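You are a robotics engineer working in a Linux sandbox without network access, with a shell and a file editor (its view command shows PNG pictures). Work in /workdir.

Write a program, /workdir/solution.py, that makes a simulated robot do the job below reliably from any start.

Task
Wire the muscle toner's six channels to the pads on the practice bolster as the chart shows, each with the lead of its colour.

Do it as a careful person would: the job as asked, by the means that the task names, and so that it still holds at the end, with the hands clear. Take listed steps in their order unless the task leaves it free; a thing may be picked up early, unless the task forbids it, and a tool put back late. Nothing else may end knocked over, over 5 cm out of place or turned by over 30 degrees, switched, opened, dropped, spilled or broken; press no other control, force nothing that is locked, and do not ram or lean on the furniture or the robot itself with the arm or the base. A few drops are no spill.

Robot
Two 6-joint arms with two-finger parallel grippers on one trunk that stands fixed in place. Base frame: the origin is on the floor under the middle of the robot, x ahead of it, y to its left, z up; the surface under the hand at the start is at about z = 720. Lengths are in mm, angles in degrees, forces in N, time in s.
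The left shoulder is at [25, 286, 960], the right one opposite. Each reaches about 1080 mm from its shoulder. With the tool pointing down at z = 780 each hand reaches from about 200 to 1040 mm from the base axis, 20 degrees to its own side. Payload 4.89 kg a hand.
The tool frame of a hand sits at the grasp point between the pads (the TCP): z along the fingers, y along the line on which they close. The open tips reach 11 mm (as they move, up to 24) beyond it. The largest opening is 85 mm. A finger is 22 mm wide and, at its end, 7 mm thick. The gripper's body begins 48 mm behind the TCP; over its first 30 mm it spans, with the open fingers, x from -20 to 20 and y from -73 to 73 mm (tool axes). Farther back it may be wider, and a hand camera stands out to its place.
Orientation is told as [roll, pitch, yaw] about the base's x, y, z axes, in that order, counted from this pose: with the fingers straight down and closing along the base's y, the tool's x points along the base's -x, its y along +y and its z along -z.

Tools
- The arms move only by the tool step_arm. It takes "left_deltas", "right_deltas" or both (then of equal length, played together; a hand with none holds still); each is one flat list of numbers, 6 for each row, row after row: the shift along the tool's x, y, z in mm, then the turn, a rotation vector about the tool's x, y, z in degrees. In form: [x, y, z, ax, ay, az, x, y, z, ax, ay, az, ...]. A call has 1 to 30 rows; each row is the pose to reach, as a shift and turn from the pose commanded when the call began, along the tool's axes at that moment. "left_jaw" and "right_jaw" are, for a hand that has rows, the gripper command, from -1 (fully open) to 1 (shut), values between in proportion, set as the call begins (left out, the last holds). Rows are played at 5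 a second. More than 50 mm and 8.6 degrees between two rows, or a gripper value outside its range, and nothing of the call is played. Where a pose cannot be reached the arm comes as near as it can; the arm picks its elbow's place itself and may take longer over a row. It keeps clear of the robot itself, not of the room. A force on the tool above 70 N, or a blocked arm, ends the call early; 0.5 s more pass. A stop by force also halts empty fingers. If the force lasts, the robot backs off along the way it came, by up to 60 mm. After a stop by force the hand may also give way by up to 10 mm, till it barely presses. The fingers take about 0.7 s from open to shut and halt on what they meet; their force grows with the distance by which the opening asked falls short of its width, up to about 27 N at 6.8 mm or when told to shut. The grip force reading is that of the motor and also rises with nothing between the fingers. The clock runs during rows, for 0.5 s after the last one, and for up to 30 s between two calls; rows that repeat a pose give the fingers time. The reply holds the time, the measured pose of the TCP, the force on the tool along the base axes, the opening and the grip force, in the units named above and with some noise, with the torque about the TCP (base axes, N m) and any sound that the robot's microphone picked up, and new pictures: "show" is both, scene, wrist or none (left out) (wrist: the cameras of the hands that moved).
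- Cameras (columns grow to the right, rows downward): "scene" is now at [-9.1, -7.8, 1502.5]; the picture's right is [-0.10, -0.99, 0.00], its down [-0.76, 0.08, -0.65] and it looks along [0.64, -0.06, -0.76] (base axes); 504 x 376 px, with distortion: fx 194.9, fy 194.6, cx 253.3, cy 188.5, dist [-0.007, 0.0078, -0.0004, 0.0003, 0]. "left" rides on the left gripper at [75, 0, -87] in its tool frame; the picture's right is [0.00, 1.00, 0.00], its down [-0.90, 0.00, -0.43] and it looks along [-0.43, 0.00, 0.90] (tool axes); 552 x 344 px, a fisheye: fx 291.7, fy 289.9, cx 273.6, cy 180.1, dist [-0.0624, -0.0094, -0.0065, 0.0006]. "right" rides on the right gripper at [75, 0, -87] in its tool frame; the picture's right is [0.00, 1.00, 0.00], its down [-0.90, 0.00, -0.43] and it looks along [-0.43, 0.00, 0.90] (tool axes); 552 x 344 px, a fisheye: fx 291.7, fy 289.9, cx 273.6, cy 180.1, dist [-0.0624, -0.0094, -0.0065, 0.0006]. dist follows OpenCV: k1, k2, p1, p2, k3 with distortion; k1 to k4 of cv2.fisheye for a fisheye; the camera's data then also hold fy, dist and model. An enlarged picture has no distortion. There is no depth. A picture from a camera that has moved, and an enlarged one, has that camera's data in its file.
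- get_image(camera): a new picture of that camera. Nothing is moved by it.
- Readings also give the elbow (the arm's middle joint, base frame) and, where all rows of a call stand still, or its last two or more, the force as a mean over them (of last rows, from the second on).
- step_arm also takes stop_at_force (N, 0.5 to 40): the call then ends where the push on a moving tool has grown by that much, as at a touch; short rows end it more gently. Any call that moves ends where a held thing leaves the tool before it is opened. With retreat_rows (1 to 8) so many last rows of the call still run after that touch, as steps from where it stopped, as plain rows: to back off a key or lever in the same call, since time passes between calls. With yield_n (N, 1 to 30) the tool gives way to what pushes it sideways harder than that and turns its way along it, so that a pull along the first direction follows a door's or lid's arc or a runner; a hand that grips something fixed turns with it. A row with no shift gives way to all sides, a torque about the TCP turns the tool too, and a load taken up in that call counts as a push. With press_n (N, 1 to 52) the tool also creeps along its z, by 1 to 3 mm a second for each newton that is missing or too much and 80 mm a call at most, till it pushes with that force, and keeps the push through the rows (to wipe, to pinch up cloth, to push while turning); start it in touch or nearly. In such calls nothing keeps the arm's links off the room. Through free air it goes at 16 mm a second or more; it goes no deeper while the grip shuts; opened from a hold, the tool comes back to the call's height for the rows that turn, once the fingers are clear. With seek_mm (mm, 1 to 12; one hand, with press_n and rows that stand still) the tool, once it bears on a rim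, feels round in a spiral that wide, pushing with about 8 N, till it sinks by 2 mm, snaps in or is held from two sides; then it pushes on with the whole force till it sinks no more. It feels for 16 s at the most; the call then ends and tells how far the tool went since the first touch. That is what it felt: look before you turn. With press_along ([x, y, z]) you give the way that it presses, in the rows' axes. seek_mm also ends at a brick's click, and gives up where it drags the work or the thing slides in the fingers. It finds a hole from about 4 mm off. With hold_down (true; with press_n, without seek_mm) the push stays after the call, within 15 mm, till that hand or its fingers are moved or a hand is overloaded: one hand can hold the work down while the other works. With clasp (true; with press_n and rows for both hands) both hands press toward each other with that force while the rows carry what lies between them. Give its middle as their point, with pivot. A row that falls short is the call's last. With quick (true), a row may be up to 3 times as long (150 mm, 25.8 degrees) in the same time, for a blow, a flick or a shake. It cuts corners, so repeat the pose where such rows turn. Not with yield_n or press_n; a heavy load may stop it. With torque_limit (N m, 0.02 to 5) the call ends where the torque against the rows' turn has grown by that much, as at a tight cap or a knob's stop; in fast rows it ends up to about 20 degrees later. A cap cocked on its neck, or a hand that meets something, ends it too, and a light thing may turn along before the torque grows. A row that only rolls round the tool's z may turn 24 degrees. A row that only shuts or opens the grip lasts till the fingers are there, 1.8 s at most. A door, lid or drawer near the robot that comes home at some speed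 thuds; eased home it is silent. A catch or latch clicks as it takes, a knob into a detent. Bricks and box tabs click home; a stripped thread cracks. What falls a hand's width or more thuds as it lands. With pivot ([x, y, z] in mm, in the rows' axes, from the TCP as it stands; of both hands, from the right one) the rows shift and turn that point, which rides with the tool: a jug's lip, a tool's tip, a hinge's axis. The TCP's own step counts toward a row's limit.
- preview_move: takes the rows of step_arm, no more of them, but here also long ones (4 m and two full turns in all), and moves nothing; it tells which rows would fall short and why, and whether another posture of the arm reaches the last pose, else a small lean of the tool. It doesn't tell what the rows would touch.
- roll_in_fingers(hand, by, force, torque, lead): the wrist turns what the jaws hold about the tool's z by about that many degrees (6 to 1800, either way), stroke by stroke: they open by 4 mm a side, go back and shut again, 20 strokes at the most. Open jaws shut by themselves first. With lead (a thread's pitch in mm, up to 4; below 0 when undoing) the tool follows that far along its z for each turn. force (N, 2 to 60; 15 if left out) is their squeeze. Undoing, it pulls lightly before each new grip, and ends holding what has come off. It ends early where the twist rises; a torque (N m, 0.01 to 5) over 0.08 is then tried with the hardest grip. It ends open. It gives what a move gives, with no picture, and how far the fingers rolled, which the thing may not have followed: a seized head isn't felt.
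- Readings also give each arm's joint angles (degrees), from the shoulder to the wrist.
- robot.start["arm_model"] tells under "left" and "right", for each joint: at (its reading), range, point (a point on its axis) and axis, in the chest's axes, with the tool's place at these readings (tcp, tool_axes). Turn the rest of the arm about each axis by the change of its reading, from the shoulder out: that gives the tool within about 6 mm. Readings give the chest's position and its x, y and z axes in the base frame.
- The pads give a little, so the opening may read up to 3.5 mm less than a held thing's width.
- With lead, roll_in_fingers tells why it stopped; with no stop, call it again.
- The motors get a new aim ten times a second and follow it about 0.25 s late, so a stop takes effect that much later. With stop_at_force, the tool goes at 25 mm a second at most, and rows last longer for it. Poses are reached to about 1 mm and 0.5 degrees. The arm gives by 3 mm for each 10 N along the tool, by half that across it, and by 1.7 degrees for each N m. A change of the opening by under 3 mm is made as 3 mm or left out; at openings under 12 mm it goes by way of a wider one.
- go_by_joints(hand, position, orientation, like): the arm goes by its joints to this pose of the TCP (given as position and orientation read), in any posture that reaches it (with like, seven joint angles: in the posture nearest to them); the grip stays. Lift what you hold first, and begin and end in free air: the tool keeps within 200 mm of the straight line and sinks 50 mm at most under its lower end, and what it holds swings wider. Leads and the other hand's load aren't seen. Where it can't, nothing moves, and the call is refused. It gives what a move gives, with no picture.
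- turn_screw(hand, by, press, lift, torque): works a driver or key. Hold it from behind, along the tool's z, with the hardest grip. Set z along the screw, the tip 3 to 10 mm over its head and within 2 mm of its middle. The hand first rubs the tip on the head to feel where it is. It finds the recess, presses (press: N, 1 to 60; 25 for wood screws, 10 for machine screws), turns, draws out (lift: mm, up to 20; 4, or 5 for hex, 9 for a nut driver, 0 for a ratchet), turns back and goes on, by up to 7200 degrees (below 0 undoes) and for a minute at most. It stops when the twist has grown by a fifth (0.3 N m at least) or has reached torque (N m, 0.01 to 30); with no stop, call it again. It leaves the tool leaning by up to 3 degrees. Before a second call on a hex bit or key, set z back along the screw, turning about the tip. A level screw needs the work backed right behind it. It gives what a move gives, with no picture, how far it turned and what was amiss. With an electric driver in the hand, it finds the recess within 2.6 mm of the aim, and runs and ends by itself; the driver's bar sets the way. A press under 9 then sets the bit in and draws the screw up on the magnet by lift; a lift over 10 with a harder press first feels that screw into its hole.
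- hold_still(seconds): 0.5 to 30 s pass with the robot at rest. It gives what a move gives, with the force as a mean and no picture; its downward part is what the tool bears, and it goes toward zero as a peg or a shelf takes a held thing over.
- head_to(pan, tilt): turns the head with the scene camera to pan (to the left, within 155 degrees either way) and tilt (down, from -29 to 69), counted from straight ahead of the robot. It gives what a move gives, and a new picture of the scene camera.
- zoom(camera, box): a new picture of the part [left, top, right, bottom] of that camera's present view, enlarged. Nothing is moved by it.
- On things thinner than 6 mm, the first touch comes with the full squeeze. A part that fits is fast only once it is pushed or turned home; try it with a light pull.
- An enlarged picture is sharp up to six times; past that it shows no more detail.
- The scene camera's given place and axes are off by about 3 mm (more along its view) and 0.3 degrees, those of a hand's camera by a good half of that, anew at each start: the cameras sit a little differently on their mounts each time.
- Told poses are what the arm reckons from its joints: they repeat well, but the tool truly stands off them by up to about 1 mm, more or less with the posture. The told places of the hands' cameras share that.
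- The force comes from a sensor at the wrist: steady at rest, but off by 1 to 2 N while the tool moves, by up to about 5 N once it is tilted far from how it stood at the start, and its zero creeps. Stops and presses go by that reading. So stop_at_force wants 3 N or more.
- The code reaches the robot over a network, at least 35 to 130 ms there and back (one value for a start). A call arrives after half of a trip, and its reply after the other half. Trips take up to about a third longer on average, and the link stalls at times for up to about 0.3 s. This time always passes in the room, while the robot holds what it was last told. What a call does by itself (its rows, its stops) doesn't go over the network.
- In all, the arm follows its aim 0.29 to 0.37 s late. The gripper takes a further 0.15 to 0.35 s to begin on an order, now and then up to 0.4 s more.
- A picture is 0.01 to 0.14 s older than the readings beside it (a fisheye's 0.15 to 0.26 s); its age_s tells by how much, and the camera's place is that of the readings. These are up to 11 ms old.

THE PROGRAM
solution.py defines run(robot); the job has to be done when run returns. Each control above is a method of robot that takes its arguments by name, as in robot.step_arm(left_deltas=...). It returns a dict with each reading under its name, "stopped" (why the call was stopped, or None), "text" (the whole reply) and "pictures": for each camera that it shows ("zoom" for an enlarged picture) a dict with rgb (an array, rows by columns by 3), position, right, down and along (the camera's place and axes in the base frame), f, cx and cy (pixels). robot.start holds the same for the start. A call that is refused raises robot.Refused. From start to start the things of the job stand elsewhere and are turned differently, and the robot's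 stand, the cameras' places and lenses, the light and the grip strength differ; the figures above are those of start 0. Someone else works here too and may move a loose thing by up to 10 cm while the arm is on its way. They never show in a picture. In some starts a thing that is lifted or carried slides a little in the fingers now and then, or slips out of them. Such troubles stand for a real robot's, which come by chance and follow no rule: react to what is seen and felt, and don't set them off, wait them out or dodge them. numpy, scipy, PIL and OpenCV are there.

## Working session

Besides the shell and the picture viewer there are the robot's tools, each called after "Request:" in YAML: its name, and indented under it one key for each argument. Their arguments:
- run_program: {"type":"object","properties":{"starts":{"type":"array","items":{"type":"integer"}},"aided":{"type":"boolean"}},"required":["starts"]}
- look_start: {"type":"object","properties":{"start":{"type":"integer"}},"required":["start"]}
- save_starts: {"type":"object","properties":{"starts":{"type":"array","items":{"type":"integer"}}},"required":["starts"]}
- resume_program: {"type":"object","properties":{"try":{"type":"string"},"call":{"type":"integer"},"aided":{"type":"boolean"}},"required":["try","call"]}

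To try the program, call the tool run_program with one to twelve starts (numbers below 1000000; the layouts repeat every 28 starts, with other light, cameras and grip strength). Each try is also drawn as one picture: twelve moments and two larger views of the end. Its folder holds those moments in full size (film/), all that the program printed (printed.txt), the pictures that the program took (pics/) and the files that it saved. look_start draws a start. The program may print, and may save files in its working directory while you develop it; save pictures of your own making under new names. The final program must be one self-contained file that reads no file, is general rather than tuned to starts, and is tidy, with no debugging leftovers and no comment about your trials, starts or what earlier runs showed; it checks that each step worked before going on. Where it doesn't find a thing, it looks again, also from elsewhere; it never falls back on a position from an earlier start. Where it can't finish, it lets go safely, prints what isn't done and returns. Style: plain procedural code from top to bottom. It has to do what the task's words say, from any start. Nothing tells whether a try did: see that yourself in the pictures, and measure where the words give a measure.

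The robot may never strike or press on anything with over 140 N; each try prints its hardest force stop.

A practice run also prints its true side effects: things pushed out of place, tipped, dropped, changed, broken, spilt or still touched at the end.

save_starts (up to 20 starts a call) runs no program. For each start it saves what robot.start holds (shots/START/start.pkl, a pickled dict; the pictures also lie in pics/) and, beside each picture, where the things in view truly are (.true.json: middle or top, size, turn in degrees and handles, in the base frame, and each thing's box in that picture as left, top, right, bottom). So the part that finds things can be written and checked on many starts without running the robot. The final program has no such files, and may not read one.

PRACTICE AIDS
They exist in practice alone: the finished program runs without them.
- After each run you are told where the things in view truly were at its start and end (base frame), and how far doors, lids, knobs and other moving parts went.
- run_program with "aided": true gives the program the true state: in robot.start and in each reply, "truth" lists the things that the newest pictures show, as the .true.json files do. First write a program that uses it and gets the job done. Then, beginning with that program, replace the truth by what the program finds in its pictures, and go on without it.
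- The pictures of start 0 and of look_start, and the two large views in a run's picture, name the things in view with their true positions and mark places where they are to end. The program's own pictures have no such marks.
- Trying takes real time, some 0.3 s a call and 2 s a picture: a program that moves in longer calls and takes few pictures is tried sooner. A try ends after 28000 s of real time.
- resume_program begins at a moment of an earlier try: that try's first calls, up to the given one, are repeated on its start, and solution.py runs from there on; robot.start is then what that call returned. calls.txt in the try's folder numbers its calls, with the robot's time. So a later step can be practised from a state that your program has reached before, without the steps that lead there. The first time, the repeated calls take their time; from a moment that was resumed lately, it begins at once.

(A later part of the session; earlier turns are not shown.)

```bash
cd /workdir; ls; ls dev dev/src; wc -l dev/src/*; cat dev/build.sh; cat dev/src/a_head*; cat dev/src/b_pic*
```

```text
dev
pics
runs
shots
solution.py
start0
v
dev:
build.sh
col.py
devs.pkl
e1.py
e2.py
e3.py
e4.py
e5.py
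e6.py
e7.py
e8.py
e9.py
e_task_v1b.py
exp.sh
exp_base.py
geo.py
kin.py
lg.sh
lib.py
lib0.py
mont.py
pushes.py
src
src_v1
sub.py
t_cal.py
t_chart.py
t_chart2.py
t_col.py
t_dev.py
t_fit.py
t_fit2.py
t_hold.py
t_hold2.py
t_mat.py
t_n.py
t_or.py
t_plug.py
t_reach.py
t_sw.py
t_top.py
t_v.py
tv.py
x.py
x1.py

dev/src:
a_head.py
b_pic.py
c_find.py
d_arm.py
e_look.py
f_pick.py
g_plug.py
h_run.py
   78 dev/src/a_head.py
   84 dev/src/b_pic.py
  195 dev/src/c_find.py
  161 dev/src/d_arm.py
  170 dev/src/e_look.py
  137 dev/src/f_pick.py
  178 dev/src/g_plug.py
   85 dev/src/h_run.py
 1088 total
#!/bin/bash
cd /workdir
if [ "$1" = final ]; then cat dev/src/[a-z]_*.py | grep -v '  #D$' > solution.py; else cat dev/src/[a-z]_*.py > solution.py; fi
python -c "import ast;ast.parse(open('solution.py').read())"; wc -l solution.py
"""Wire the muscle toner's six channels to the bolster's pads as the chart shows.

Lengths are in mm, angles in degrees, forces in N. A heading is an angle about the vertical from the base's x.
"""
from types import SimpleNamespace

import cv2
import numpy as np
from scipy.optimize import linear_sum_assignment
from scipy.spatial.transform import Rotation

TABLE = 720.0
UP = np.array([0.0, 0.0, 1.0])
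DOWN = np.diag([-1.0, 1.0, -1.0])
HANDS = ("left", "right")
JOINTS = [0, 1, 3, 4, 5, 6]

# A plug lies along its heading: cone, barrel, pin. Its place is the middle of the barrel.
RADIUS, BARREL, TIP = 6.0, 14.0, 26.0
LEAD_LENGTH = 660.0

LEADS = {"red": (185, 61, 47), "blue": (68, 108, 170), "yellow": (215, 177, 52),
         "green": (88, 155, 84), "purple": (140, 94, 162), "orange": (215, 120, 45)}
WOOD = (195, 152, 110)
# What else is seen: wood, grey and skin tones anywhere; the mat and the toner's panel only away from bare wood.
BACKGROUNDS = [WOOD, (115, 82, 50), (200, 198, 192), (205, 150, 115)]
COVERINGS = [(175, 200, 165), (95, 112, 80), (50, 72, 85)]

WORK_MIDDLE = np.array([780.0, 50.0, TABLE])
PARKING = {"left": ([430.0, 440.0, 980.0], -45), "right": ([400.0, -560.0, 980.0], -160)}
# The table's front and right edges in the mat's frame.
TABLE_FRONT, TABLE_RIGHT = -25.0, 595.0

HOLDING_FORCE, PUSHING_FORCE = 50.0, 48.0

# The nearly shut fingers end this far beyond the TCP.
FINGERTIP = 24.0
FINGERS_IN_VIEW = np.array([(222, 200), (328, 200), (338, 258), (390, 264), (525, 344), (25, 344), (160, 264), (212, 258)])
# Balls (x, y, z, radius in the tool's frame) that wrap a hand.
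HAND_SHAPE = np.array([(0, side * y, z, r) for side in (-1, 1) for y, z, r in ((10, 12, 11), (18, -15, 16), (42, -55, 22))]
                      + [(0, 0, -90, 45), (0, 0, -150, 45), (0, 0, -230, 60), (75, 0, -95, 32)], float)
NLEADS = 6  #D
LOG = open("log.txt", "w")  #D
CALLS = [0]  #D

job = SimpleNamespace()


class Trouble(Exception):
    """A step has not worked."""


def note(*parts):  #D
    print("%.0f#%d" % (job.now.get("time", 0), CALLS[0]), *[np.round(np.asarray(p, float), 2 if np.ndim(p) == 0 else 1).tolist() if not isinstance(p, (str, dict, type(None))) else p for p in parts], file=LOG, flush=True)  #D
def extra():  #D
    return " | ".join(l[:110] for l in job.now["text"].split("\n") if l and not l.startswith(("left_", "right_", "chest", "head", "time", "left joints", "right joints", "stops so far")))  #D
def snapshot():  #D
    import pickle  #D
    CALLS[0] += 1  #D
    with open("state.pkl", "ab") as f:  #D
        pickle.dump((CALLS[0], {k: (v.pose if hasattr(v, "edges") else v) for k, v in vars(job).items() if k in ("toner", "bolster", "chart", "mat", "wiring", "held", "seated", "started", "snapped")}), f)  #D
def unit(heading):
    angle = np.radians(heading)
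    return np.stack([np.cos(angle), np.sin(angle), np.zeros_like(angle)], -1)


def heading_of(vector):
    return np.degrees(np.arctan2(vector[1], vector[0]))


def wrap(angle):
    return (angle + 180.0) % 360.0 - 180.0


def length(vector):
    return np.linalg.norm(vector, axis=-1)


# ---------------------------------------------------------------- pictures

def camera_axes(pic):
    return np.array([pic["right"], pic["down"], pic["along"]], float)


def project(pic, points):
    """Pixels at which points of the base frame appear."""
    seen = ((points - np.asarray(pic["position"])) @ camera_axes(pic).T).astype(np.float32)
    if pic.get("model") == "fisheye":
        k = np.float32(pic["dist"])
        off = np.maximum(np.hypot(seen[..., 0], seen[..., 1]), 1e-6)
        t = np.arctan2(off, seen[..., 2])
        q = t * t
        flat = seen[..., :2] * (t * (1 + q * (k[0] + q * (k[1] + q * (k[2] + q * k[3])))) / off)[..., None]
    else:
        flat = seen[..., :2] / np.maximum(seen[..., 2:], 1.0)
    return flat * np.float32([pic["f"], pic.get("fy", pic["f"])]) + np.float32([pic["cx"], pic["cy"]])


def on_plane(pic, pixels, point, normal):
    """Where the rays through pixels of an enlarged picture meet a plane."""
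    flat = (np.asarray(pixels, float) - [pic["cx"], pic["cy"]]) / pic["f"]
    rays = flat @ camera_axes(pic)[:2] + pic["along"]
    return pic["position"] + rays * ((point - np.asarray(pic["position"])) @ normal / (rays @ normal))[..., None]


def sample(pic, image, points, outside=0.0):
    """Values of an image of the picture's size at a table (rows by columns) of points."""
    return cv2.remap(image, project(pic, points), None, cv2.INTER_LINEAR, borderValue=outside)


def grid(middle, across, down, width, height, step):
    """A table of points on a plane, to be sampled as an undistorted view of it."""
    a = np.arange(-width / 2, width / 2 + step / 2, step)
    b = np.arange(-height / 2, height / 2 + step / 2, step)
    return middle + a[None, :, None] * np.asarray(across) + b[:, None, None] * np.asarray(down)


def pixels_per_mm(pic):
    """The picture's scale where its middle shows the table."""
    return pic["f"] * -pic["along"][2] / (pic["position"][2] - TABLE)


def brightness(pic):
    return np.log(pic["rgb"].astype(np.float32).mean(2) + 10)


def chroma(rgb):
    logs = np.log(np.asarray(rgb, np.float32) + 8)
    return logs - logs.mean(-1, keepdims=True)


def paleness(pic):
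    return -1.5 * length(chroma(cv2.GaussianBlur(pic["rgb"], (0, 0), 0.7)))


def greenness(pic):
    tint = chroma(cv2.GaussianBlur(pic["rgb"], (0, 0), 0.7))
    return 2 * (tint[..., 1] - tint[..., 0])


def colour_masks(pic):
    """For each lead's colour, the pixels that have it; the table's wood gives the white balance."""
    rgb = cv2.GaussianBlur(pic["rgb"], (0, 0), 0.7)
    tint, light = chroma(rgb), rgb.max(2)
    wood = (length(tint - chroma(WOOD)) < 0.14) & (light > 130)
    glare = light > 220
    if wood.mean() > 0.05:
        tint -= np.median(tint[wood], 0) - chroma(WOOD)
        glare = light > min(1.08 * np.median(light[wood]), 245)
    bare = cv2.blur(wood.astype(np.float32), (int(30 * pixels_per_mm(pic)) + 1,) * 2) > 0.45
    nearest = np.argmin([length(tint - chroma(colour)) * 0.7 for colour in LEADS.values()]
                        + [length(tint - chroma(colour)) for colour in BACKGROUNDS]
                        + [length(tint - chroma(colour)) + bare for colour in COVERINGS], 0)
    span = 2 * int(3.5 * pixels_per_mm(pic)) + 3
    masks = {}
    for i, (name, colour) in enumerate(LEADS.items()):
        own = (nearest == i) & (light > 0.3 * max(colour))
        between = cv2.morphologyEx(own.astype(np.uint8), cv2.MORPH_CLOSE, np.ones((span, span))) > 0
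        masks[name] = (own | (between & glare)).astype(np.float32)
    return masks
```

```bash
cd /workdir; cat dev/src/c_find*; cat dev/src/d_arm*
```

```text
# ---------------------------------------------------------------- finding the toner and the bolster
# A device's frame has its origin on the table under the middle of its row of holes. Its coordinates are
# (inward, along the row from the first hole to the last, up); a pose is (x, y, heading of inward).

def edge(start, end, dark_side, count):
    """Points on a straight edge of a device, each with the direction toward its darker side."""
    return [np.r_[point, dark_side] for point in np.linspace(start, end, count)]


def ring(middle, radius, outward):
    """Points on a circle of a device's front; outward is 1 where the outside is darker, else -1."""
    spokes = [np.array([0, np.cos(t), np.sin(t)]) for t in np.radians(np.arange(0, 360, 45))]
    return [np.r_[middle + radius * spoke, outward * spoke] for spoke in spokes]


def toner_model():
    holes = np.array([[0, 43 * (i - 2.5), 36] for i in range(6)])
    edges = [e for hole in holes for e in ring(hole, 12, 1)]
    edges += edge((0, -125, 68), (0, 125, 68), (0, 0, -1), 12)
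    edges += edge((82, -52, 92), (82, 52, 92), (1, 0, 0), 6) + edge((132, -52, 92), (132, 52, 92), (-1, 0, 0), 6)
    edges += edge((148, -125, 92), (148, 125, 92), (1, 0, 0), 6)
    for side in (-1, 1):
        edges += edge((0, 135 * side, 24), (0, 135 * side, 60), (0, -side, 0), 4)
        edges += edge((90, 61.5 * side, 92), (124, 61.5 * side, 92), (0, -side, 0), 4)
        edges += edge((15, 138 * side, 92), (130, 138 * side, 92), (0, side, 0), 4)
    return SimpleNamespace(name="toner", holes=holes, edges=np.array(edges), look=brightness, pose=None)


def bolster_model():
    holes = np.array([[0, 46 * (i - 2.5), 55.5] for i in range(6)])
    edges = edge((-20, -130, 0), (-20, 130, 0), (0.5, 0, 0.9), 12)
    for _, u, _ in holes:
        edges += edge((0, u - 11, 41), (0, u + 11, 41), (-0.5, 0, -0.9), 3)
        edges += edge((56, u - 10, 68), (56, u + 10, 68), (1, 0, 0), 2)
        for side in (-1, 1):
            edges += edge((0, u + 18 * side, 46), (0, u + 18 * side, 62), (0, side, 0), 2)
            edges += edge((12, u + 18 * side, 68), (42, u + 18 * side, 68), (0, side, 0), 2)
    for side in (-1, 1):
        edges += edge((-18, 143 * side, 12), (-6, 143 * side, 36), (0, -side, 0), 4)
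    return SimpleNamespace(name="bolster", holes=holes, edges=np.array(edges), look=brightness, pose=None)


def on_chart(across, height):
    """A point of the chart's board, which leans back by 30 degrees."""
    return np.array([0.5 * height, across, 0.866 * height])


def chart_model():
    rows = 215.0 - 36 * np.arange(6)
    edges = edge(on_chart(-190, 0), on_chart(190, 0), on_chart(0, -1), 10)
    for row in rows:
        for side in (-1, 1):
            edges += edge(on_chart(-70, row + 3.5 * side), on_chart(70, row + 3.5 * side), on_chart(0, -side), 3)
            edges += edge(on_chart(-112, row + 8 * side), on_chart(112, row + 8 * side), on_chart(0, -side), 2)
            edges += edge(on_chart(127 * side, row - 3), on_chart(127 * side, row + 3), on_chart(-side, 0), 2)
    return SimpleNamespace(name="chart", rows=rows, edges=np.array(edges), look=paleness, pose=None)


def mat_model():
    """The mat marks the table: the origin is the middle of its front edge."""
    edges = edge((0, -300, 0), (0, 300, 0), (-1, 0, 0), 16) + edge((390, 200, 0), (390, 300, 0), (1, 0, 0), 3)
    edges += edge((10, 310, 0), (380, 310, 0), (0, 1, 0), 12) + edge((10, -310, 0), (120, -310, 0), (0, -1, 0), 5)
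    return SimpleNamespace(name="mat", edges=np.array(edges), pose=None)


def to_base(pose, points):
    """Base coordinates of a device's points, for one pose or a column of them."""
    pose, points = np.asarray(pose, float), np.asarray(points, float)
    origin = pose * [1, 1, 0] + TABLE * UP
    return (origin + points[..., :1] * unit(pose[..., 2]) + points[..., 1:2] * unit(pose[..., 2] - 90)
            + points[..., 2:] * UP)


def edge_scores(pic, image, device, poses, gap):
    """How much of the device's light and dark edges the picture shows, for each of the poses."""
    pixel = length(to_base(poses.mean(0), np.zeros(3)) - pic["position"]) / pic["f"]
    known = np.isfinite(image).astype(np.float32)
    blur = max(0.6, 0.6 * gap / pixel)
    smooth = cv2.GaussianBlur(np.nan_to_num(image), (0, 0), blur) / (cv2.GaussianBlur(known, (0, 0), blur) + 1e-6)
    smooth[known == 0] = np.nan
    points, shift = device.edges[:, :3], device.edges[:, 3:] * gap
    scores = []
    for some in np.array_split(poses[:, None], len(poses) // 2000 + 1):
        light, dark = (sample(pic, smooth, to_base(some, points + s * shift), np.nan) for s in (-1, 1))
        contrast = np.tanh(2 * (light - dark))
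        scores.append(np.nansum(contrast, 1) / (np.isfinite(contrast).sum(1) + 0.2 * len(points)))
    return np.concatenate(scores)


def poses_around(pose, spans, steps):
    ticks = [np.arange(-(span // step), span // step + 1) * step for span, step in zip(spans, steps)]
    return np.stack(np.meshgrid(*ticks), -1).reshape(-1, 3) + pose


def fit_device(pic, image, device, guess, spans, step):
    """The best pose of a device within spans (x, y, heading) of a guess, and its score."""
    poses = poses_around(guess, spans, (step, step, 0.6 * step))
    order = np.argsort(-edge_scores(pic, image, device, poses, 0.8 * step))
    seeds = []
    for pose in poses[order[:300]]:
        if len(seeds) < 6 and all(length(pose - seed) > 3 * step for seed in seeds):
            seeds.append(pose)
    fits = []
    for pose in seeds:
        for fine in (step / 2, step / 4, step / 8, step / 16):
            poses = poses_around(pose, (3 * fine, 3 * fine, 1.5 * fine), (fine, fine, fine / 2))
            poses = np.clip(poses, np.subtract(guess, spans), np.add(guess, spans))
            scores = edge_scores(pic, image, device, poses, max(1.5, 1.2 * fine))
            pose = poses[scores.argmax()]
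        fits.append((scores.max(), pose))
    score, pose = max(fits, key=lambda fit: fit[0])
    return pose, score


# ---------------------------------------------------------------- finding plugs

def plug_pattern(heading, view, step):
    """A plug's outline as seen along view, drawn on the level plane of its axis: + inside, - round it."""
    half = int(40 / step)
    around = np.radians(np.arange(0, 360, 20))[:, None]
    circle = np.cos(around) * unit(heading + 90) + np.sin(around) * UP

    def draw(*parts):
        mask = np.zeros((2 * half + 1, 2 * half + 1), np.uint8)
        for part in parts:
            points = np.vstack([at * unit(heading) + radius * circle for at, radius in part])
            flat = (points[:, :2] - points[:, 2:] * view[:2] / view[2]) / step + half
            cv2.fillConvexPoly(mask, cv2.convexHull(np.round(flat * 16).astype(np.int32)), 1, shift=4)
        return mask.astype(np.float32)

    r = RADIUS - step / 2
    body = draw([(BARREL - step / 2, r), (-BARREL, r)], [(-BARREL, r - 1.5), (-TIP, r - 3.3)])
    rim = draw([(BARREL + 4, r + 3), (-TIP, r + 3)]) * (1 - np.maximum(body, draw([(0, 3), (-TIP - 6, 3)])))
    ahead = draw([(BARREL + 2, r), (TIP, r)]) * (1 - draw([(0, r), (BARREL + 2, r)]))
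    return body / body.sum() - rim / rim.sum() - 0.4 * ahead / ahead.sum()


def find_plugs(pic, mask, middle, size, step, height=TABLE + RADIUS):
    """Plugs of the mask's colour that lie within a square of the table, best first."""
    points = grid(np.r_[middle[:2], height], (1, 0, 0), (0, 1, 0), size + 80, size + 80, step)
    top = sample(pic, mask, points)
    half = int(40 / step)
    thick = cv2.blur(top, (int(9 / step), int(9 / step)))[half:-half, half:-half] > 0.55
    found = []
    for x, y, w, h, _ in cv2.connectedComponentsWithStats(cv2.dilate(thick.astype(np.uint8), None, iterations=2))[2][1:]:
        crop = top[y:y + h + 2 * half, x:x + w + 2 * half]
        view = points[y + half + h // 2, x + half + w // 2] - pic["position"]
        headings = np.arange(-180.0, 180.0, 4.0)
        scores = np.array([cv2.matchTemplate(crop, plug_pattern(a, view, step), cv2.TM_CCORR) for a in headings])
        best = scores.max(0)
        for row, column in np.argwhere((best == cv2.dilate(best, np.ones((7, 7)))) & (best > 0.4)):
            found.append(SimpleNamespace(place=points[y + half + row, x + half + column], score=best[row, column],
                                         heading=headings[scores[:, row, column].argmax()]))
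    plugs = []
    for plug in sorted(found, key=lambda plug: -plug.score):
        if all(abs((plug.place - other.place) @ unit(other.heading)) > 30
               or abs((plug.place - other.place) @ unit(other.heading + 90)) > 9 for other in plugs):
            plugs.append(plug)
    return plugs


# ---------------------------------------------------------------- reading the chart

def letter_shape(pic, pose, middle, down):
    """The dark letter round a point of a device, cut out and scaled to a square; None if there is none."""
    patch = sample(pic, brightness(pic), to_base(pose, grid(middle, (0, 1, 0), down, 42, 46, 0.5)))
    low, high = np.percentile(patch, [5, 75])
    ink = np.clip((high - patch) / max(high - low, 0.1), 0, 1)
    _, labels, stats, centres = cv2.connectedComponentsWithStats((ink > 0.45).astype(np.uint8))
    near = [i for i in range(1, len(stats)) if stats[i, 4] > 150 and length(centres[i] - (42, 46)) < 20]
    if not near:
        return None
    x, y, w, h, _ = stats[max(near, key=lambda i: stats[i, 4])]
    shape = cv2.GaussianBlur(cv2.resize(ink[y:y + h, x:x + w], (24, 24)), (0, 0), 1.2).ravel()
    return (shape - shape.mean()) / length(shape - shape.mean())


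def read_chart(chart_pic, chart, pad_pic, bolster):
    """For each colour the number of its socket and of its pad (from 0), or None if the reading is unsure."""
    masks = colour_masks(chart_pic)
    bars = to_base(chart.pose, np.array([np.linspace(on_chart(-120, row), on_chart(120, row), 40) for row in chart.rows]))
    tints = np.array([sample(chart_pic, masks[colour], bars).mean(1) for colour in LEADS])
    wanted = [letter_shape(chart_pic, chart.pose, on_chart(152, row + 3.5), on_chart(0, -1)) for row in chart.rows]
    printed = [letter_shape(pad_pic, bolster.pose, hole + (27, 0, 13), (-1, 0, 0)) for hole in bolster.holes]
    if any(shape is None for shape in wanted + printed):
        return None
    likeness = np.array(wanted) @ np.array(printed).T
    sockets = linear_sum_assignment(-tints)[1]
    pads = linear_sum_assignment(-likeness)[1]
    note('likeness', 10 * likeness[range(6), pads], 10 * tints[range(6), sockets])  #D
    if tints[range(6), sockets].min() < 0.3 or likeness[range(6), pads].min() < 0.6:
        return None
    return {colour: (socket, pads[socket]) for colour, socket in zip(LEADS, sockets)}


# ---------------------------------------------------------------- moving the arms
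# A stance is a position of the TCP with the tool's axes (the columns of a matrix), both in the base frame.

def call(tool, **arguments):
    reply = getattr(job.robot, tool)(**arguments)
    if "left_position" in reply:
        job.now = reply
    job.snapped = job.snapped or "snap" in "".join(line for line in reply["text"].splitlines() if line.startswith("heard"))
    snapshot()  #D
    return reply


def stance_of(hand):
    turn = Rotation.from_euler("xyz", job.now[hand + "_orientation"], degrees=True)
    return np.array(job.now[hand + "_position"], float), turn.as_matrix() @ DOWN


def force_on(hand):
    return np.array(job.now[hand + "_wrist_force"], float)


def opening(hand):
    return job.now[hand + "_gripper_width"]


def tool_axes(heading, lean=(0, 0, 0)):
    """Axes of a hand that stands upright across a plug of this heading and is then leant by a rotation vector."""
    turn = Rotation.from_rotvec(lean, degrees=True) * Rotation.from_euler("z", heading, degrees=True)
    return turn.as_matrix() @ DOWN


def lean_and_heading(axes):
    side = np.cross(-UP, axes[:, 2])
    lean = side / max(length(side), 1e-9) * np.degrees(np.arctan2(length(side), -axes[2, 2]))
    upright = Rotation.from_rotvec(-lean, degrees=True).as_matrix() @ axes
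    return np.r_[lean, heading_of(-upright[:, 0])]


def arm_model(hand):
    start = job.robot.start
    model, chest, turn = start["arm_model"][hand], np.array(start["chest position"]), np.array(start["chest axes"])
    at, limits, point, axis = (np.array(model[key], float)[JOINTS] for key in ("at", "range", "point", "axis"))
    return SimpleNamespace(at=at, limits=limits, point=point @ turn + chest, axis=axis @ turn / length(axis)[:, None],
                           tcp=np.array(model["tcp"]) @ turn + chest, axes=(np.array(model["tool_axes"]) @ turn).T)


def solve_arm(hand, position, axes):
    """Joint angles for a stance, or None where it is out of reach."""
    arm = job.arms[hand]
    angles = arm.at.copy()
    for _ in range(40):
        turns = Rotation.from_rotvec(arm.axis * (angles - arm.at)[:, None], degrees=True).as_matrix()
        turn, shift, points, hinges = np.eye(3), np.zeros(3), [], []
        for point, axis, own in zip(arm.point, arm.axis, turns):
            points.append(turn @ point + shift)
            hinges.append(turn @ axis)
            shift, turn = shift + turn @ (point - own @ point), turn @ own
        tcp, tool = turn @ arm.tcp + shift, turn @ arm.axes
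        error = np.r_[position - tcp, 200 * np.cross(tool[:, 2], axes[:, 2])]
        if length(error) < 0.5:
            angles[5] = wrap(angles[5] + Rotation.from_matrix(axes @ tool.T).as_rotvec(degrees=True) @ hinges[5])
            return angles
        slope = np.hstack([np.cross(hinges, tcp - np.array(points)), 200 * np.array(hinges)])[:5]
        change = np.degrees(np.linalg.solve(slope @ slope.T + 100 * np.eye(5), slope @ error))
        angles[:5] = np.clip(angles[:5] + change * min(1, 20 / abs(change).max()), *arm.limits[:5].T)
    return None


def reaches(hand, position, axes, bend=22):
    """Whether the arm gets to a stance with its elbow still bent."""
    angles = solve_arm(hand, position, axes)
    return angles is not None and angles[2] > bend


def wrist_turn(hand, position, axes):
    """The axes nearest to these that the last joint's stops allow, and the turn of the hand's heading to them."""
    angles = solve_arm(hand, position, axes)
    if angles is None:
        raise Trouble(f"the {hand} hand cannot reach a place")
    arm, now = job.arms[hand], job.now[hand + "_joint angles"][6]
    wanted = angles[5] + np.array([-360, 0, 360])
    allowed = np.clip(wanted, *(arm.limits[5] + [3, -3]))
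    best = np.argmin(abs(allowed - now) + abs(allowed - wanted) * (6 if job.held[hand] else 20))
    sense = np.sign(arm.axis[5, 2])
    roll = Rotation.from_euler("z", sense * (wanted - allowed)[best], degrees=True).as_matrix()
    return axes @ roll, sense * (allowed[best] - now)


def course(hand, position, axes):
    """Start and end (position, lean, heading) of a straight move, turning the way that the last joint allows."""
    here, now = stance_of(hand)
    axes, turn = wrist_turn(hand, position, axes)
    start, end = np.r_[here, lean_and_heading(now)], np.r_[position, lean_and_heading(axes)]
    end[6] = start[6] + turn + wrap(end[6] - start[6] - turn)
    return start, end


def jaw_order(width):
    return 1 - 2 * width / 85


def move(goals, step=45.0, rest=1, jaws=None, gently=False, **options):
    """Take hands (a dict of stances) straight to their goals together; False if something stopped them."""
    courses = {hand: course(hand, *goal) for hand, goal in goals.items()}
    count = max(max(length((b - a)[:3]) / step, length((b - a)[3:]) / 8, 1) for a, b in courses.values())
    shares = np.linspace(0, 1, int(np.ceil(count * (1.6 if gently else 1))) + 1)[1:]
    if gently:
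        shares = (1 - np.cos(np.pi * shares)) / 2
    orders = {hand + "_jaw": jaw_order(width) for hand, width in (jaws or {}).items()}
    for part in np.array_split(shares, (len(shares) - 1) // 27 + 1):
        for hand, (start, end) in courses.items():
            here, now = stance_of(hand)
            ways = start + (end - start) * np.r_[part, [1.0] * rest * int(part[-1] == 1)][:, None]
            turns = Rotation.from_matrix([now.T @ tool_axes(way[6], way[3:6]) for way in ways]).as_rotvec(degrees=True)
            orders[hand + "_deltas"] = np.hstack([(ways[:, :3] - here) @ now, turns]).ravel().tolist()
        call("step_arm", **orders, **options)
        if job.now["stopped"]:
            break
    for hand, goal in goals.items():  #D
        note("  move", hand, goal[0].round(), "off", stance_of(hand)[0] - goal[0], np.round(job.now[hand + "_orientation"]), "F", force_on(hand), "w", opening(hand), "j7", job.now[hand + "_joint angles"][6], extra())  #D
    return not job.now["stopped"]


def travel(goals, **options):
    """Move through free air, and make sure that the hands got there."""
    free = move(goals, **options)
    if not free or any(length(stance_of(hand)[0] - goal[0]) > 15 for hand, goal in goals.items()):
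        raise Trouble("a hand was held up on its way")


def shift(hand, by, rows=1, rest=1, **options):
    """Shift the pose that a hand was last told, and with it any push that it exerts; False if a force stopped it."""
    row = np.r_[np.asarray(by, float) @ stance_of(hand)[1], 0, 0, 0]
    shares = np.r_[np.arange(1, rows + 1) / rows, [1.0] * rest]
    call("step_arm", **{hand + "_deltas": (shares[:, None] * row).ravel().tolist()}, **options)
    note("  shift", hand, by, "at", stance_of(hand)[0], "F", force_on(hand), "w", opening(hand), extra())  #D
    return not job.now["stopped"]


def set_jaws(hand, width):
    shift(hand, np.zeros(3), rest=3, **{hand + "_jaw": jaw_order(width)})


def picture(camera):
    return call("get_image", camera=camera)["pictures"][camera]


def enlarged(camera, view, points):
    """An enlarged picture of the part of a camera's present view that holds these points."""
    pixels = project(view, np.asarray(points, float))
    size = np.array(view["rgb"].shape[1::-1], float)
    shape = size / size[0] if camera == "scene" else np.ones(2)
    half = np.minimum((np.ptp(pixels, axis=0) / shape).max() * shape, size) / 2
    middle = np.clip((pixels.min(0) + pixels.max(0)) / 2, half, size - half)
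    return call("zoom", camera=camera, box=np.r_[middle - half, middle + half].tolist())["pictures"]["zoom"]


def box_round(middle, half):
    return middle + half * np.array([[1, 0, 0], [-1, 0, 0], [0, 1, 0], [0, -1, 0]])
```

```bash
cd /workdir; cat dev/src/e_look*; cat dev/src/f_pick*
```

```text
# ---------------------------------------------------------------- looking round

def park(*hands):
    """Take empty hands up and out of the head camera's view of the table."""
    for hand in hands:
        position, axes = stance_of(hand)
        if position[2] < TABLE + 130:
            shift(hand, -100 * axes[:, 2], rows=3, rest=0)
    goals = {hand: (np.array(PARKING[hand][0]), tool_axes(PARKING[hand][1])) for hand in hands}
    goals = {hand: goal for hand, goal in goals.items() if length(goal[0] - stance_of(hand)[0]) > 10}
    if goals:
        travel(goals, rest=0)


def locate(device, view, whole):
    """Find a device anywhere in the picture of the whole table, then closely; returns the close picture."""
    rough, _ = fit_device(whole, device.look(whole), device, np.r_[WORK_MIDDLE[:2], 0], (420, 550, 90), 11)
    middle = to_base(rough, device.edges[:, :3].mean(0))
    close = enlarged("scene", view, box_round(middle, 230 if device is job.chart else 190))
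    device.pose, score = fit_device(close, device.look(close), device, rough, (70, 70, 12), 5)
    note("locate", device.name, rough, device.pose, score)  #D
    if score < 0.25:
        raise Trouble(f"the {device.name} is not in sight")
    return close


def survey():
    """Find the toner, the bolster, the chart and the mat, and read which lead goes where."""
    for pan, tilt in ((0, 50), (15, 42), (-15, 42)):
        view = call("head_to", pan=pan, tilt=tilt)["pictures"]["scene"]
        whole = enlarged("scene", view, np.vstack([box_round(WORK_MIDDLE + z * UP, 520) for z in (0, 100)]))
        try:
            locate(job.toner, view, whole)
            pads = locate(job.bolster, view, whole)
            job.wiring = job.wiring or read_chart(locate(job.chart, view, whole), job.chart, pads, job.bolster)
        except Trouble:
            continue
        guess = np.r_[to_base(job.bolster.pose, (-160, -135, 0))[:2], job.bolster.pose[2]]
        job.mat.pose, score = fit_device(whole, greenness(whole), job.mat, guess, (150, 150, 20), 8)
        note("mat", job.mat.pose, score, job.wiring)  #D
        if job.wiring and score > 0.12:
            return
    raise Trouble("the toner, the bolster, the chart and the mat could not all be made out")


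def to_device(device, points):
    away = points - to_base(device.pose, np.zeros(3))
    return np.stack([away @ unit(device.pose[2]), away @ unit(device.pose[2] - 90), away[..., 2]], -1)


def room_round(points):
    """Distance from each point to the nearest of the toner, the bolster and the chart's board."""
    def from_box(local, low, high):
        return length(np.maximum(np.maximum(low - local, local - high), 0))

    board = to_device(job.chart, points) @ np.array([[0.866, 0, -0.5], on_chart(1, 0), on_chart(0, 1)]).T
    bolster = to_device(job.bolster, points)
    return np.min([from_box(to_device(job.toner, points), (0, -139, 0), (149, 139, 92)),
                   from_box(bolster, (-16, -157, 0), (72, 157, 42)), from_box(bolster, (0, -133, 0), (56, 133, 69)),
                   from_box(board, (-3, -210, 0), (3, 210, 300))], 0)


def room_to_edge(points):
    """How far each point lies inside the table's front and right edges."""
    local = to_device(job.mat, points)
    return np.minimum(local[..., 0] - TABLE_FRONT, TABLE_RIGHT - local[..., 1])


def hole_of(device, colour):
    return device.holes[job.wiring[colour][device is job.bolster]]


def seat(device, colour, back=0.0, up=0.0):
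    """The place of a lead's plug when it is home in a device, or that far before and above it."""
    return to_base(device.pose, hole_of(device, colour) + (-BARREL - back, 0, up))


def seated_in(colour):
    return [device for device in (job.toner, job.bolster) if (colour, device.name) in job.seated]


def lead_masks(pic):
    """The colour masks without the chart's print and without broad patches, which are no leads."""
    masks = colour_masks(pic)
    board = np.zeros(pic["rgb"].shape[:2], np.uint8)
    outline = [on_chart(across, height) for across in np.linspace(-175, 175, 8) for height in (15, 125, 235)]
    outline = to_base(job.chart.pose, outline)
    outline = outline[(outline - pic["position"]) @ pic["along"] > 20]
    if len(outline):
        cv2.fillConvexPoly(board, cv2.convexHull(project(pic, outline).astype(np.int32)), 1)
    broad = np.ones((int(22 * pixels_per_mm(pic)),) * 2)
    for mask in masks.values():
        mask[(board > 0) | (cv2.dilate(cv2.morphologyEx(mask, cv2.MORPH_OPEN, broad), broad) > 0)] = 0
    return masks


def loose_plugs(pic, masks, colour, middle, size, step):
    """A lead's plugs that lie on the table, best first."""
    plugs = []
    for plug in find_plugs(pic, masks[colour], middle, size, step):
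        sight = np.asarray(pic["position"]) - plug.place
        line = plug.place + np.arange(0, 300, 4)[:, None] * sight / sight[2]
        seated = any(length(line - seat(device, colour)).min() < 22 for device in seated_in(colour))
        if plug.score > 0.5 and not seated and room_round(line).min() > 0 and room_to_edge(plug.place) > -10:
            plug.colour = colour
            plugs.append(plug)
    return plugs


def table_picture():
    """One large picture of the work, put together from enlarged parts of the head camera's view."""
    view = picture("scene")
    parts = [((300, 60, 0), 700), ((110, -260, 0), 250), ((110, 90, 0), 250), ((120, 440, 0), 240), ((480, 450, 0), 290)]
    tiles = [enlarged("scene", view, box_round(to_base(job.mat.pose, middle), half)) for middle, half in parts]
    pic = {key: tiles[0][key] for key in ("position", "right", "down", "along")}
    scale = 1100 / tiles[0]["f"]
    height, width = (scale * np.array(tiles[0]["rgb"].shape[:2])).astype(int)
    pic.update(f=1100.0, cx=scale * tiles[0]["cx"], cy=scale * tiles[0]["cy"], rgb=np.zeros((height, width, 3), np.uint8))
    for tile in tiles:
        ratio = pic["f"] / tile["f"]
        warp = np.array([[ratio, 0, pic["cx"] - ratio * tile["cx"]], [0, ratio, pic["cy"] - ratio * tile["cy"]]])
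        part = cv2.warpAffine(tile["rgb"], warp, (width, height), borderMode=cv2.BORDER_REPLICATE)
        inside = cv2.warpAffine(np.ones(tile["rgb"].shape[:2], np.uint8), warp, (width, height), flags=cv2.INTER_NEAREST) > 0
        gain = 1.0 if tile is tiles[0] else np.median(pic["rgb"][inside][::9] / (part[inside][::9] + 0.01), 0)
        pic["rgb"][inside] = np.clip(part[inside] * gain, 0, 255)
    return pic


def fit_again(pic, device, hidden, reach=110):
    """Find a device near its last place in a picture, of which some pixels are hidden; False if it is not there."""
    image = device.look(pic)
    image[hidden > 0] = np.nan
    pose, score = fit_device(pic, image, device, device.pose, (reach, reach, 12), 5)
    note("fit", device.name, pose, "by", pose - device.pose, "score", score)  #D
    if score > 0.15:
        device.pose = pose
    return score > 0.15


def look_over_table():
    """Bring the places of the devices, the leads and the loose plugs up to date."""
    job.view = pic = table_picture()
    leads = cv2.dilate(sum(lead_masks(pic).values()), None)
    if not all([fit_again(pic, device, leads) for device in (job.toner, job.bolster, job.chart)]):
        survey()
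        job.view = pic = table_picture()
    job.masks = lead_masks(pic)
    middle = to_base(job.mat.pose, (300, 60, 0))
    job.plugs = [plug for colour in LEADS
                 for plug in loose_plugs(pic, job.masks, colour, middle, 1300, 1.2)[:2 - len(seated_in(colour))]]
    keep_view()  #D


def keep_view():  #D
    import pickle  #D
    im = job.view["rgb"][:, :, ::-1]  #D
    with open("view_%03d.pkl" % CALLS[0], "wb") as f:  #D
        pickle.dump((dict(job.view, rgb=cv2.imencode(".png", im)[1]), [d.pose for d in (job.toner, job.bolster, job.chart, job.mat)], job.wiring, job.seated, [vars(p) for p in job.plugs]), f)  #D
def clear_spot(near, colour):
    """A spot near a point where the left hand can take a plug that lies clear of other leads, devices and edges."""
    heading = job.mat.pose[2]
    points = grid(to_base(job.mat.pose, (130, 100, 0)), unit(heading - 90), unit(heading), 1000, 300, 2.0)
    others = sample(job.view, sum(mask for name, mask in job.masks.items() if name != colour), points)
    room = 2.0 * cv2.distanceTransform((cv2.blur(others, (3, 3)) < 0.3).astype(np.uint8), cv2.DIST_L2, 5)
    worth = (np.minimum(room, 55) + 2 * np.minimum(room_round(points), 100) + 2 * np.minimum(room_to_edge(points), 90)
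             - length((points - near)[..., :2]) / 4
             - 2 * np.maximum(length((points - job.arms["left"].point[0])[..., :2]) - 840, 0))
    return points.reshape(-1, 3)[worth.argmax()]


# ---------------------------------------------------------------- picking up and carrying plugs

def grasp_stance(plug, along=-5.0):
    """The stance in which the fingertips stand on the table on either side of a plug's barrel."""
    return plug.place + along * unit(plug.heading) + (FINGERTIP - RADIUS) * UP, tool_axes(plug.heading)


def hand_room(position, axes):
    return (room_round(position + HAND_SHAPE[:, :3] @ axes.T) - HAND_SHAPE[:, 3]).min()


def can_take(hand, plug):
    position, axes = grasp_stance(plug)
    return reaches(hand, position, axes, 15) and reaches(hand, position + 70 * UP, axes, 10) and hand_room(position, axes) > 0


def clutter(pic, masks, plug, along=-5.0):
    """The share of the table under the two fingers that is taken up by cords."""
    leads = sum(masks.values())
    middle = plug.place + along * unit(plug.heading) - 3 * UP
    prints = [grid(middle + side * 13 * unit(plug.heading + 90), unit(plug.heading), unit(plug.heading + 90), 24, 7, 1.0)
              for side in (-1, 1)]
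    return sample(pic, leads, np.vstack(prints)).mean()


def look_closely(hand, plug):
    """Bring the hand over a plug and find it again with the hand's camera; also tells where along it to grip."""
    for _ in range(4):
        over, axes = grasp_stance(plug, 15)
        over = over + 65 * UP
        if length((stance_of(hand)[0] - over)[:2]) > 80 and reaches(hand, over + 50 * UP, axes, 5):
            travel({hand: (over + 50 * UP, axes)}, rest=0, jaws={hand: 24})
        travel({hand: (over, axes)}, rest=2, jaws={hand: 24})
        pic = picture(hand)
        masks = lead_masks(pic)
        plugs = loose_plugs(pic, masks, plug.colour, plug.place, 300, 0.7)
        note("close", plug.colour, *[np.r_[p.place[:2], p.heading, p.score * 10] for p in plugs])  #D
        if not plugs:
            break
        seen = max(plugs, key=lambda other: other.score - length(other.place - plug.place) / 120)
        if length(seen.place - plug.place) < 35 and abs(wrap(seen.heading - plug.heading)) < 30:
            note("clutter", [100 * clutter(pic, masks, seen, along) for along in (-11, -8, -5, -2, 1)])  #D
            return seen, min((-5, -2, -8, 1, -11), key=lambda along: clutter(pic, masks, seen, along) + abs(along + 5) / 400)
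        plug = seen
        if not can_take(hand, plug):
            break
    raise Trouble(f"the {plug.colour} plug is not where it was")


def pick(hand, plug):
    """Take a plug by its barrel, as deep between the fingers as the table allows; False if the grip is shallow."""
    plug, along = look_closely(hand, plug)
    low, axes = grasp_stance(plug, along)
    travel({hand: (low + 20 * UP, axes)}, step=25)
    if move({hand: (low + 5.5 * UP, axes)}, step=5, rest=0, stop_at_force=4):
        set_jaws(hand, 16)
        shift(hand, -12 * UP, rows=4, rest=0, stop_at_force=3.5)
    raised = stance_of(hand)[0][2] - low[2]
    shift(hand, 1.5 * UP, rest=0)
    set_jaws(hand, 0)
    position, axes = stance_of(hand)
    lying = plug.place + (raised if abs(raised) < 2 else 0) * UP
    offset = axes.T @ (lying - position) * (1, 0, 1)
    note("PICK", hand, plug.colour, "along", along, "raised", raised, "width", opening(hand), "offset", offset)  #D
    if opening(hand) < 10.5:
        set_jaws(hand, 22)
        raise Trouble(f"the {plug.colour} plug did not come between the fingers")
    job.held[hand] = SimpleNamespace(colour=plug.colour, heading=plug.heading, offset=offset)
    firm = raised < 2.5 and opening(hand) < 13.2
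    carry(hand, (position + 30 * UP, axes), step=15, rest=0)
    return firm


def carry(hand, stance, step=35.0, **options):
    """Move a hand that holds a plug, and make sure that it still holds it."""
    free = move({hand: stance}, step=step, **options)
    if not free:
        call("hold_still", seconds=1)
    check_grip(hand)
    if not free or length(stance_of(hand)[0] - stance[0]) > 15:
        raise Trouble(f"the {hand} hand was held up on its way")


def check_grip(hand):
    if opening(hand) < 9:
        colour, job.held[hand] = job.held[hand].colour, None
        raise Trouble(f"the {colour} plug has slipped out of the fingers")


def plug_place(hand):
    position, axes = stance_of(hand)
    return position + axes @ job.held[hand].offset


def holding(hand, place, heading, toward=None):
    """The stance that puts the held plug at a place, the fingers leant toward a heading as far as the reach demands."""
    if toward is None:
        toward = heading_of(place - job.arms[hand].point[0])
    for lean in range(0, 81, 5):
        axes = tool_axes(heading, lean * unit(toward - 90))
        if reaches(hand, place - axes @ job.held[hand].offset, axes):
            return place - axes @ job.held[hand].offset, axes
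    raise Trouble(f"the {hand} hand cannot reach a place")


def put_down(hand, spot):
    """Lay the held plug on the table at a spot and leave it there."""
    heading = lean_and_heading(stance_of(hand)[1])[3]
    height = 45 + 90 * (room_round(np.linspace(plug_place(hand), spot + 45 * UP, 30)).min() < 60)
    carry(hand, holding(hand, spot + height * UP, heading), rest=0)
    carry(hand, holding(hand, spot + 22 * UP, heading))
    shift(hand, -20 * UP, rows=4, rest=0, stop_at_force=3.5)
    let_go(hand)


def let_go(hand):
    set_jaws(hand, 24)
    job.held[hand] = None
    shift(hand, -85 * stance_of(hand)[1][:, 2], rows=4, rest=0)


def lay_out(colour):
    """Draw the held lead up clear of the others, and trail it down along the front of the devices, toward the toner."""
    heading, here = job.toner.pose[2] + 90, plug_place("left") * (1, 1, 0) + TABLE * UP
    socket = seat(job.toner, colour, 70)
    far = to_device(job.bolster, socket - (LEAD_LENGTH + 30) * unit(heading))[1]
    spot = clear_spot(to_base(job.bolster.pose, (-80, min(far, 370), 0)), colour)
    note("lay", colour, "spot", to_device(job.bolster, spot))  #D
    carry("left", holding("left", here + 0.5 * LEAD_LENGTH * UP, job.held["left"].heading), step=30, rest=0)
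    carry("left", holding("left", here + (LEAD_LENGTH + 10) * UP, heading), step=30, rest=0)
    along = unit(heading_of(socket - spot))
    carry("left", holding("left", spot + 50 * along + (LEAD_LENGTH - 10) * UP, heading), gently=True)
    carry("left", holding("left", spot + 60 * along + (LEAD_LENGTH - 42) * UP, heading), step=1.5, rest=0)
    carry("left", holding("left", spot + 200 * along + (LEAD_LENGTH - 100) * UP, heading), step=15, rest=0)
    carry("left", holding("left", socket + 90 * UP, heading), step=30, rest=0)
```

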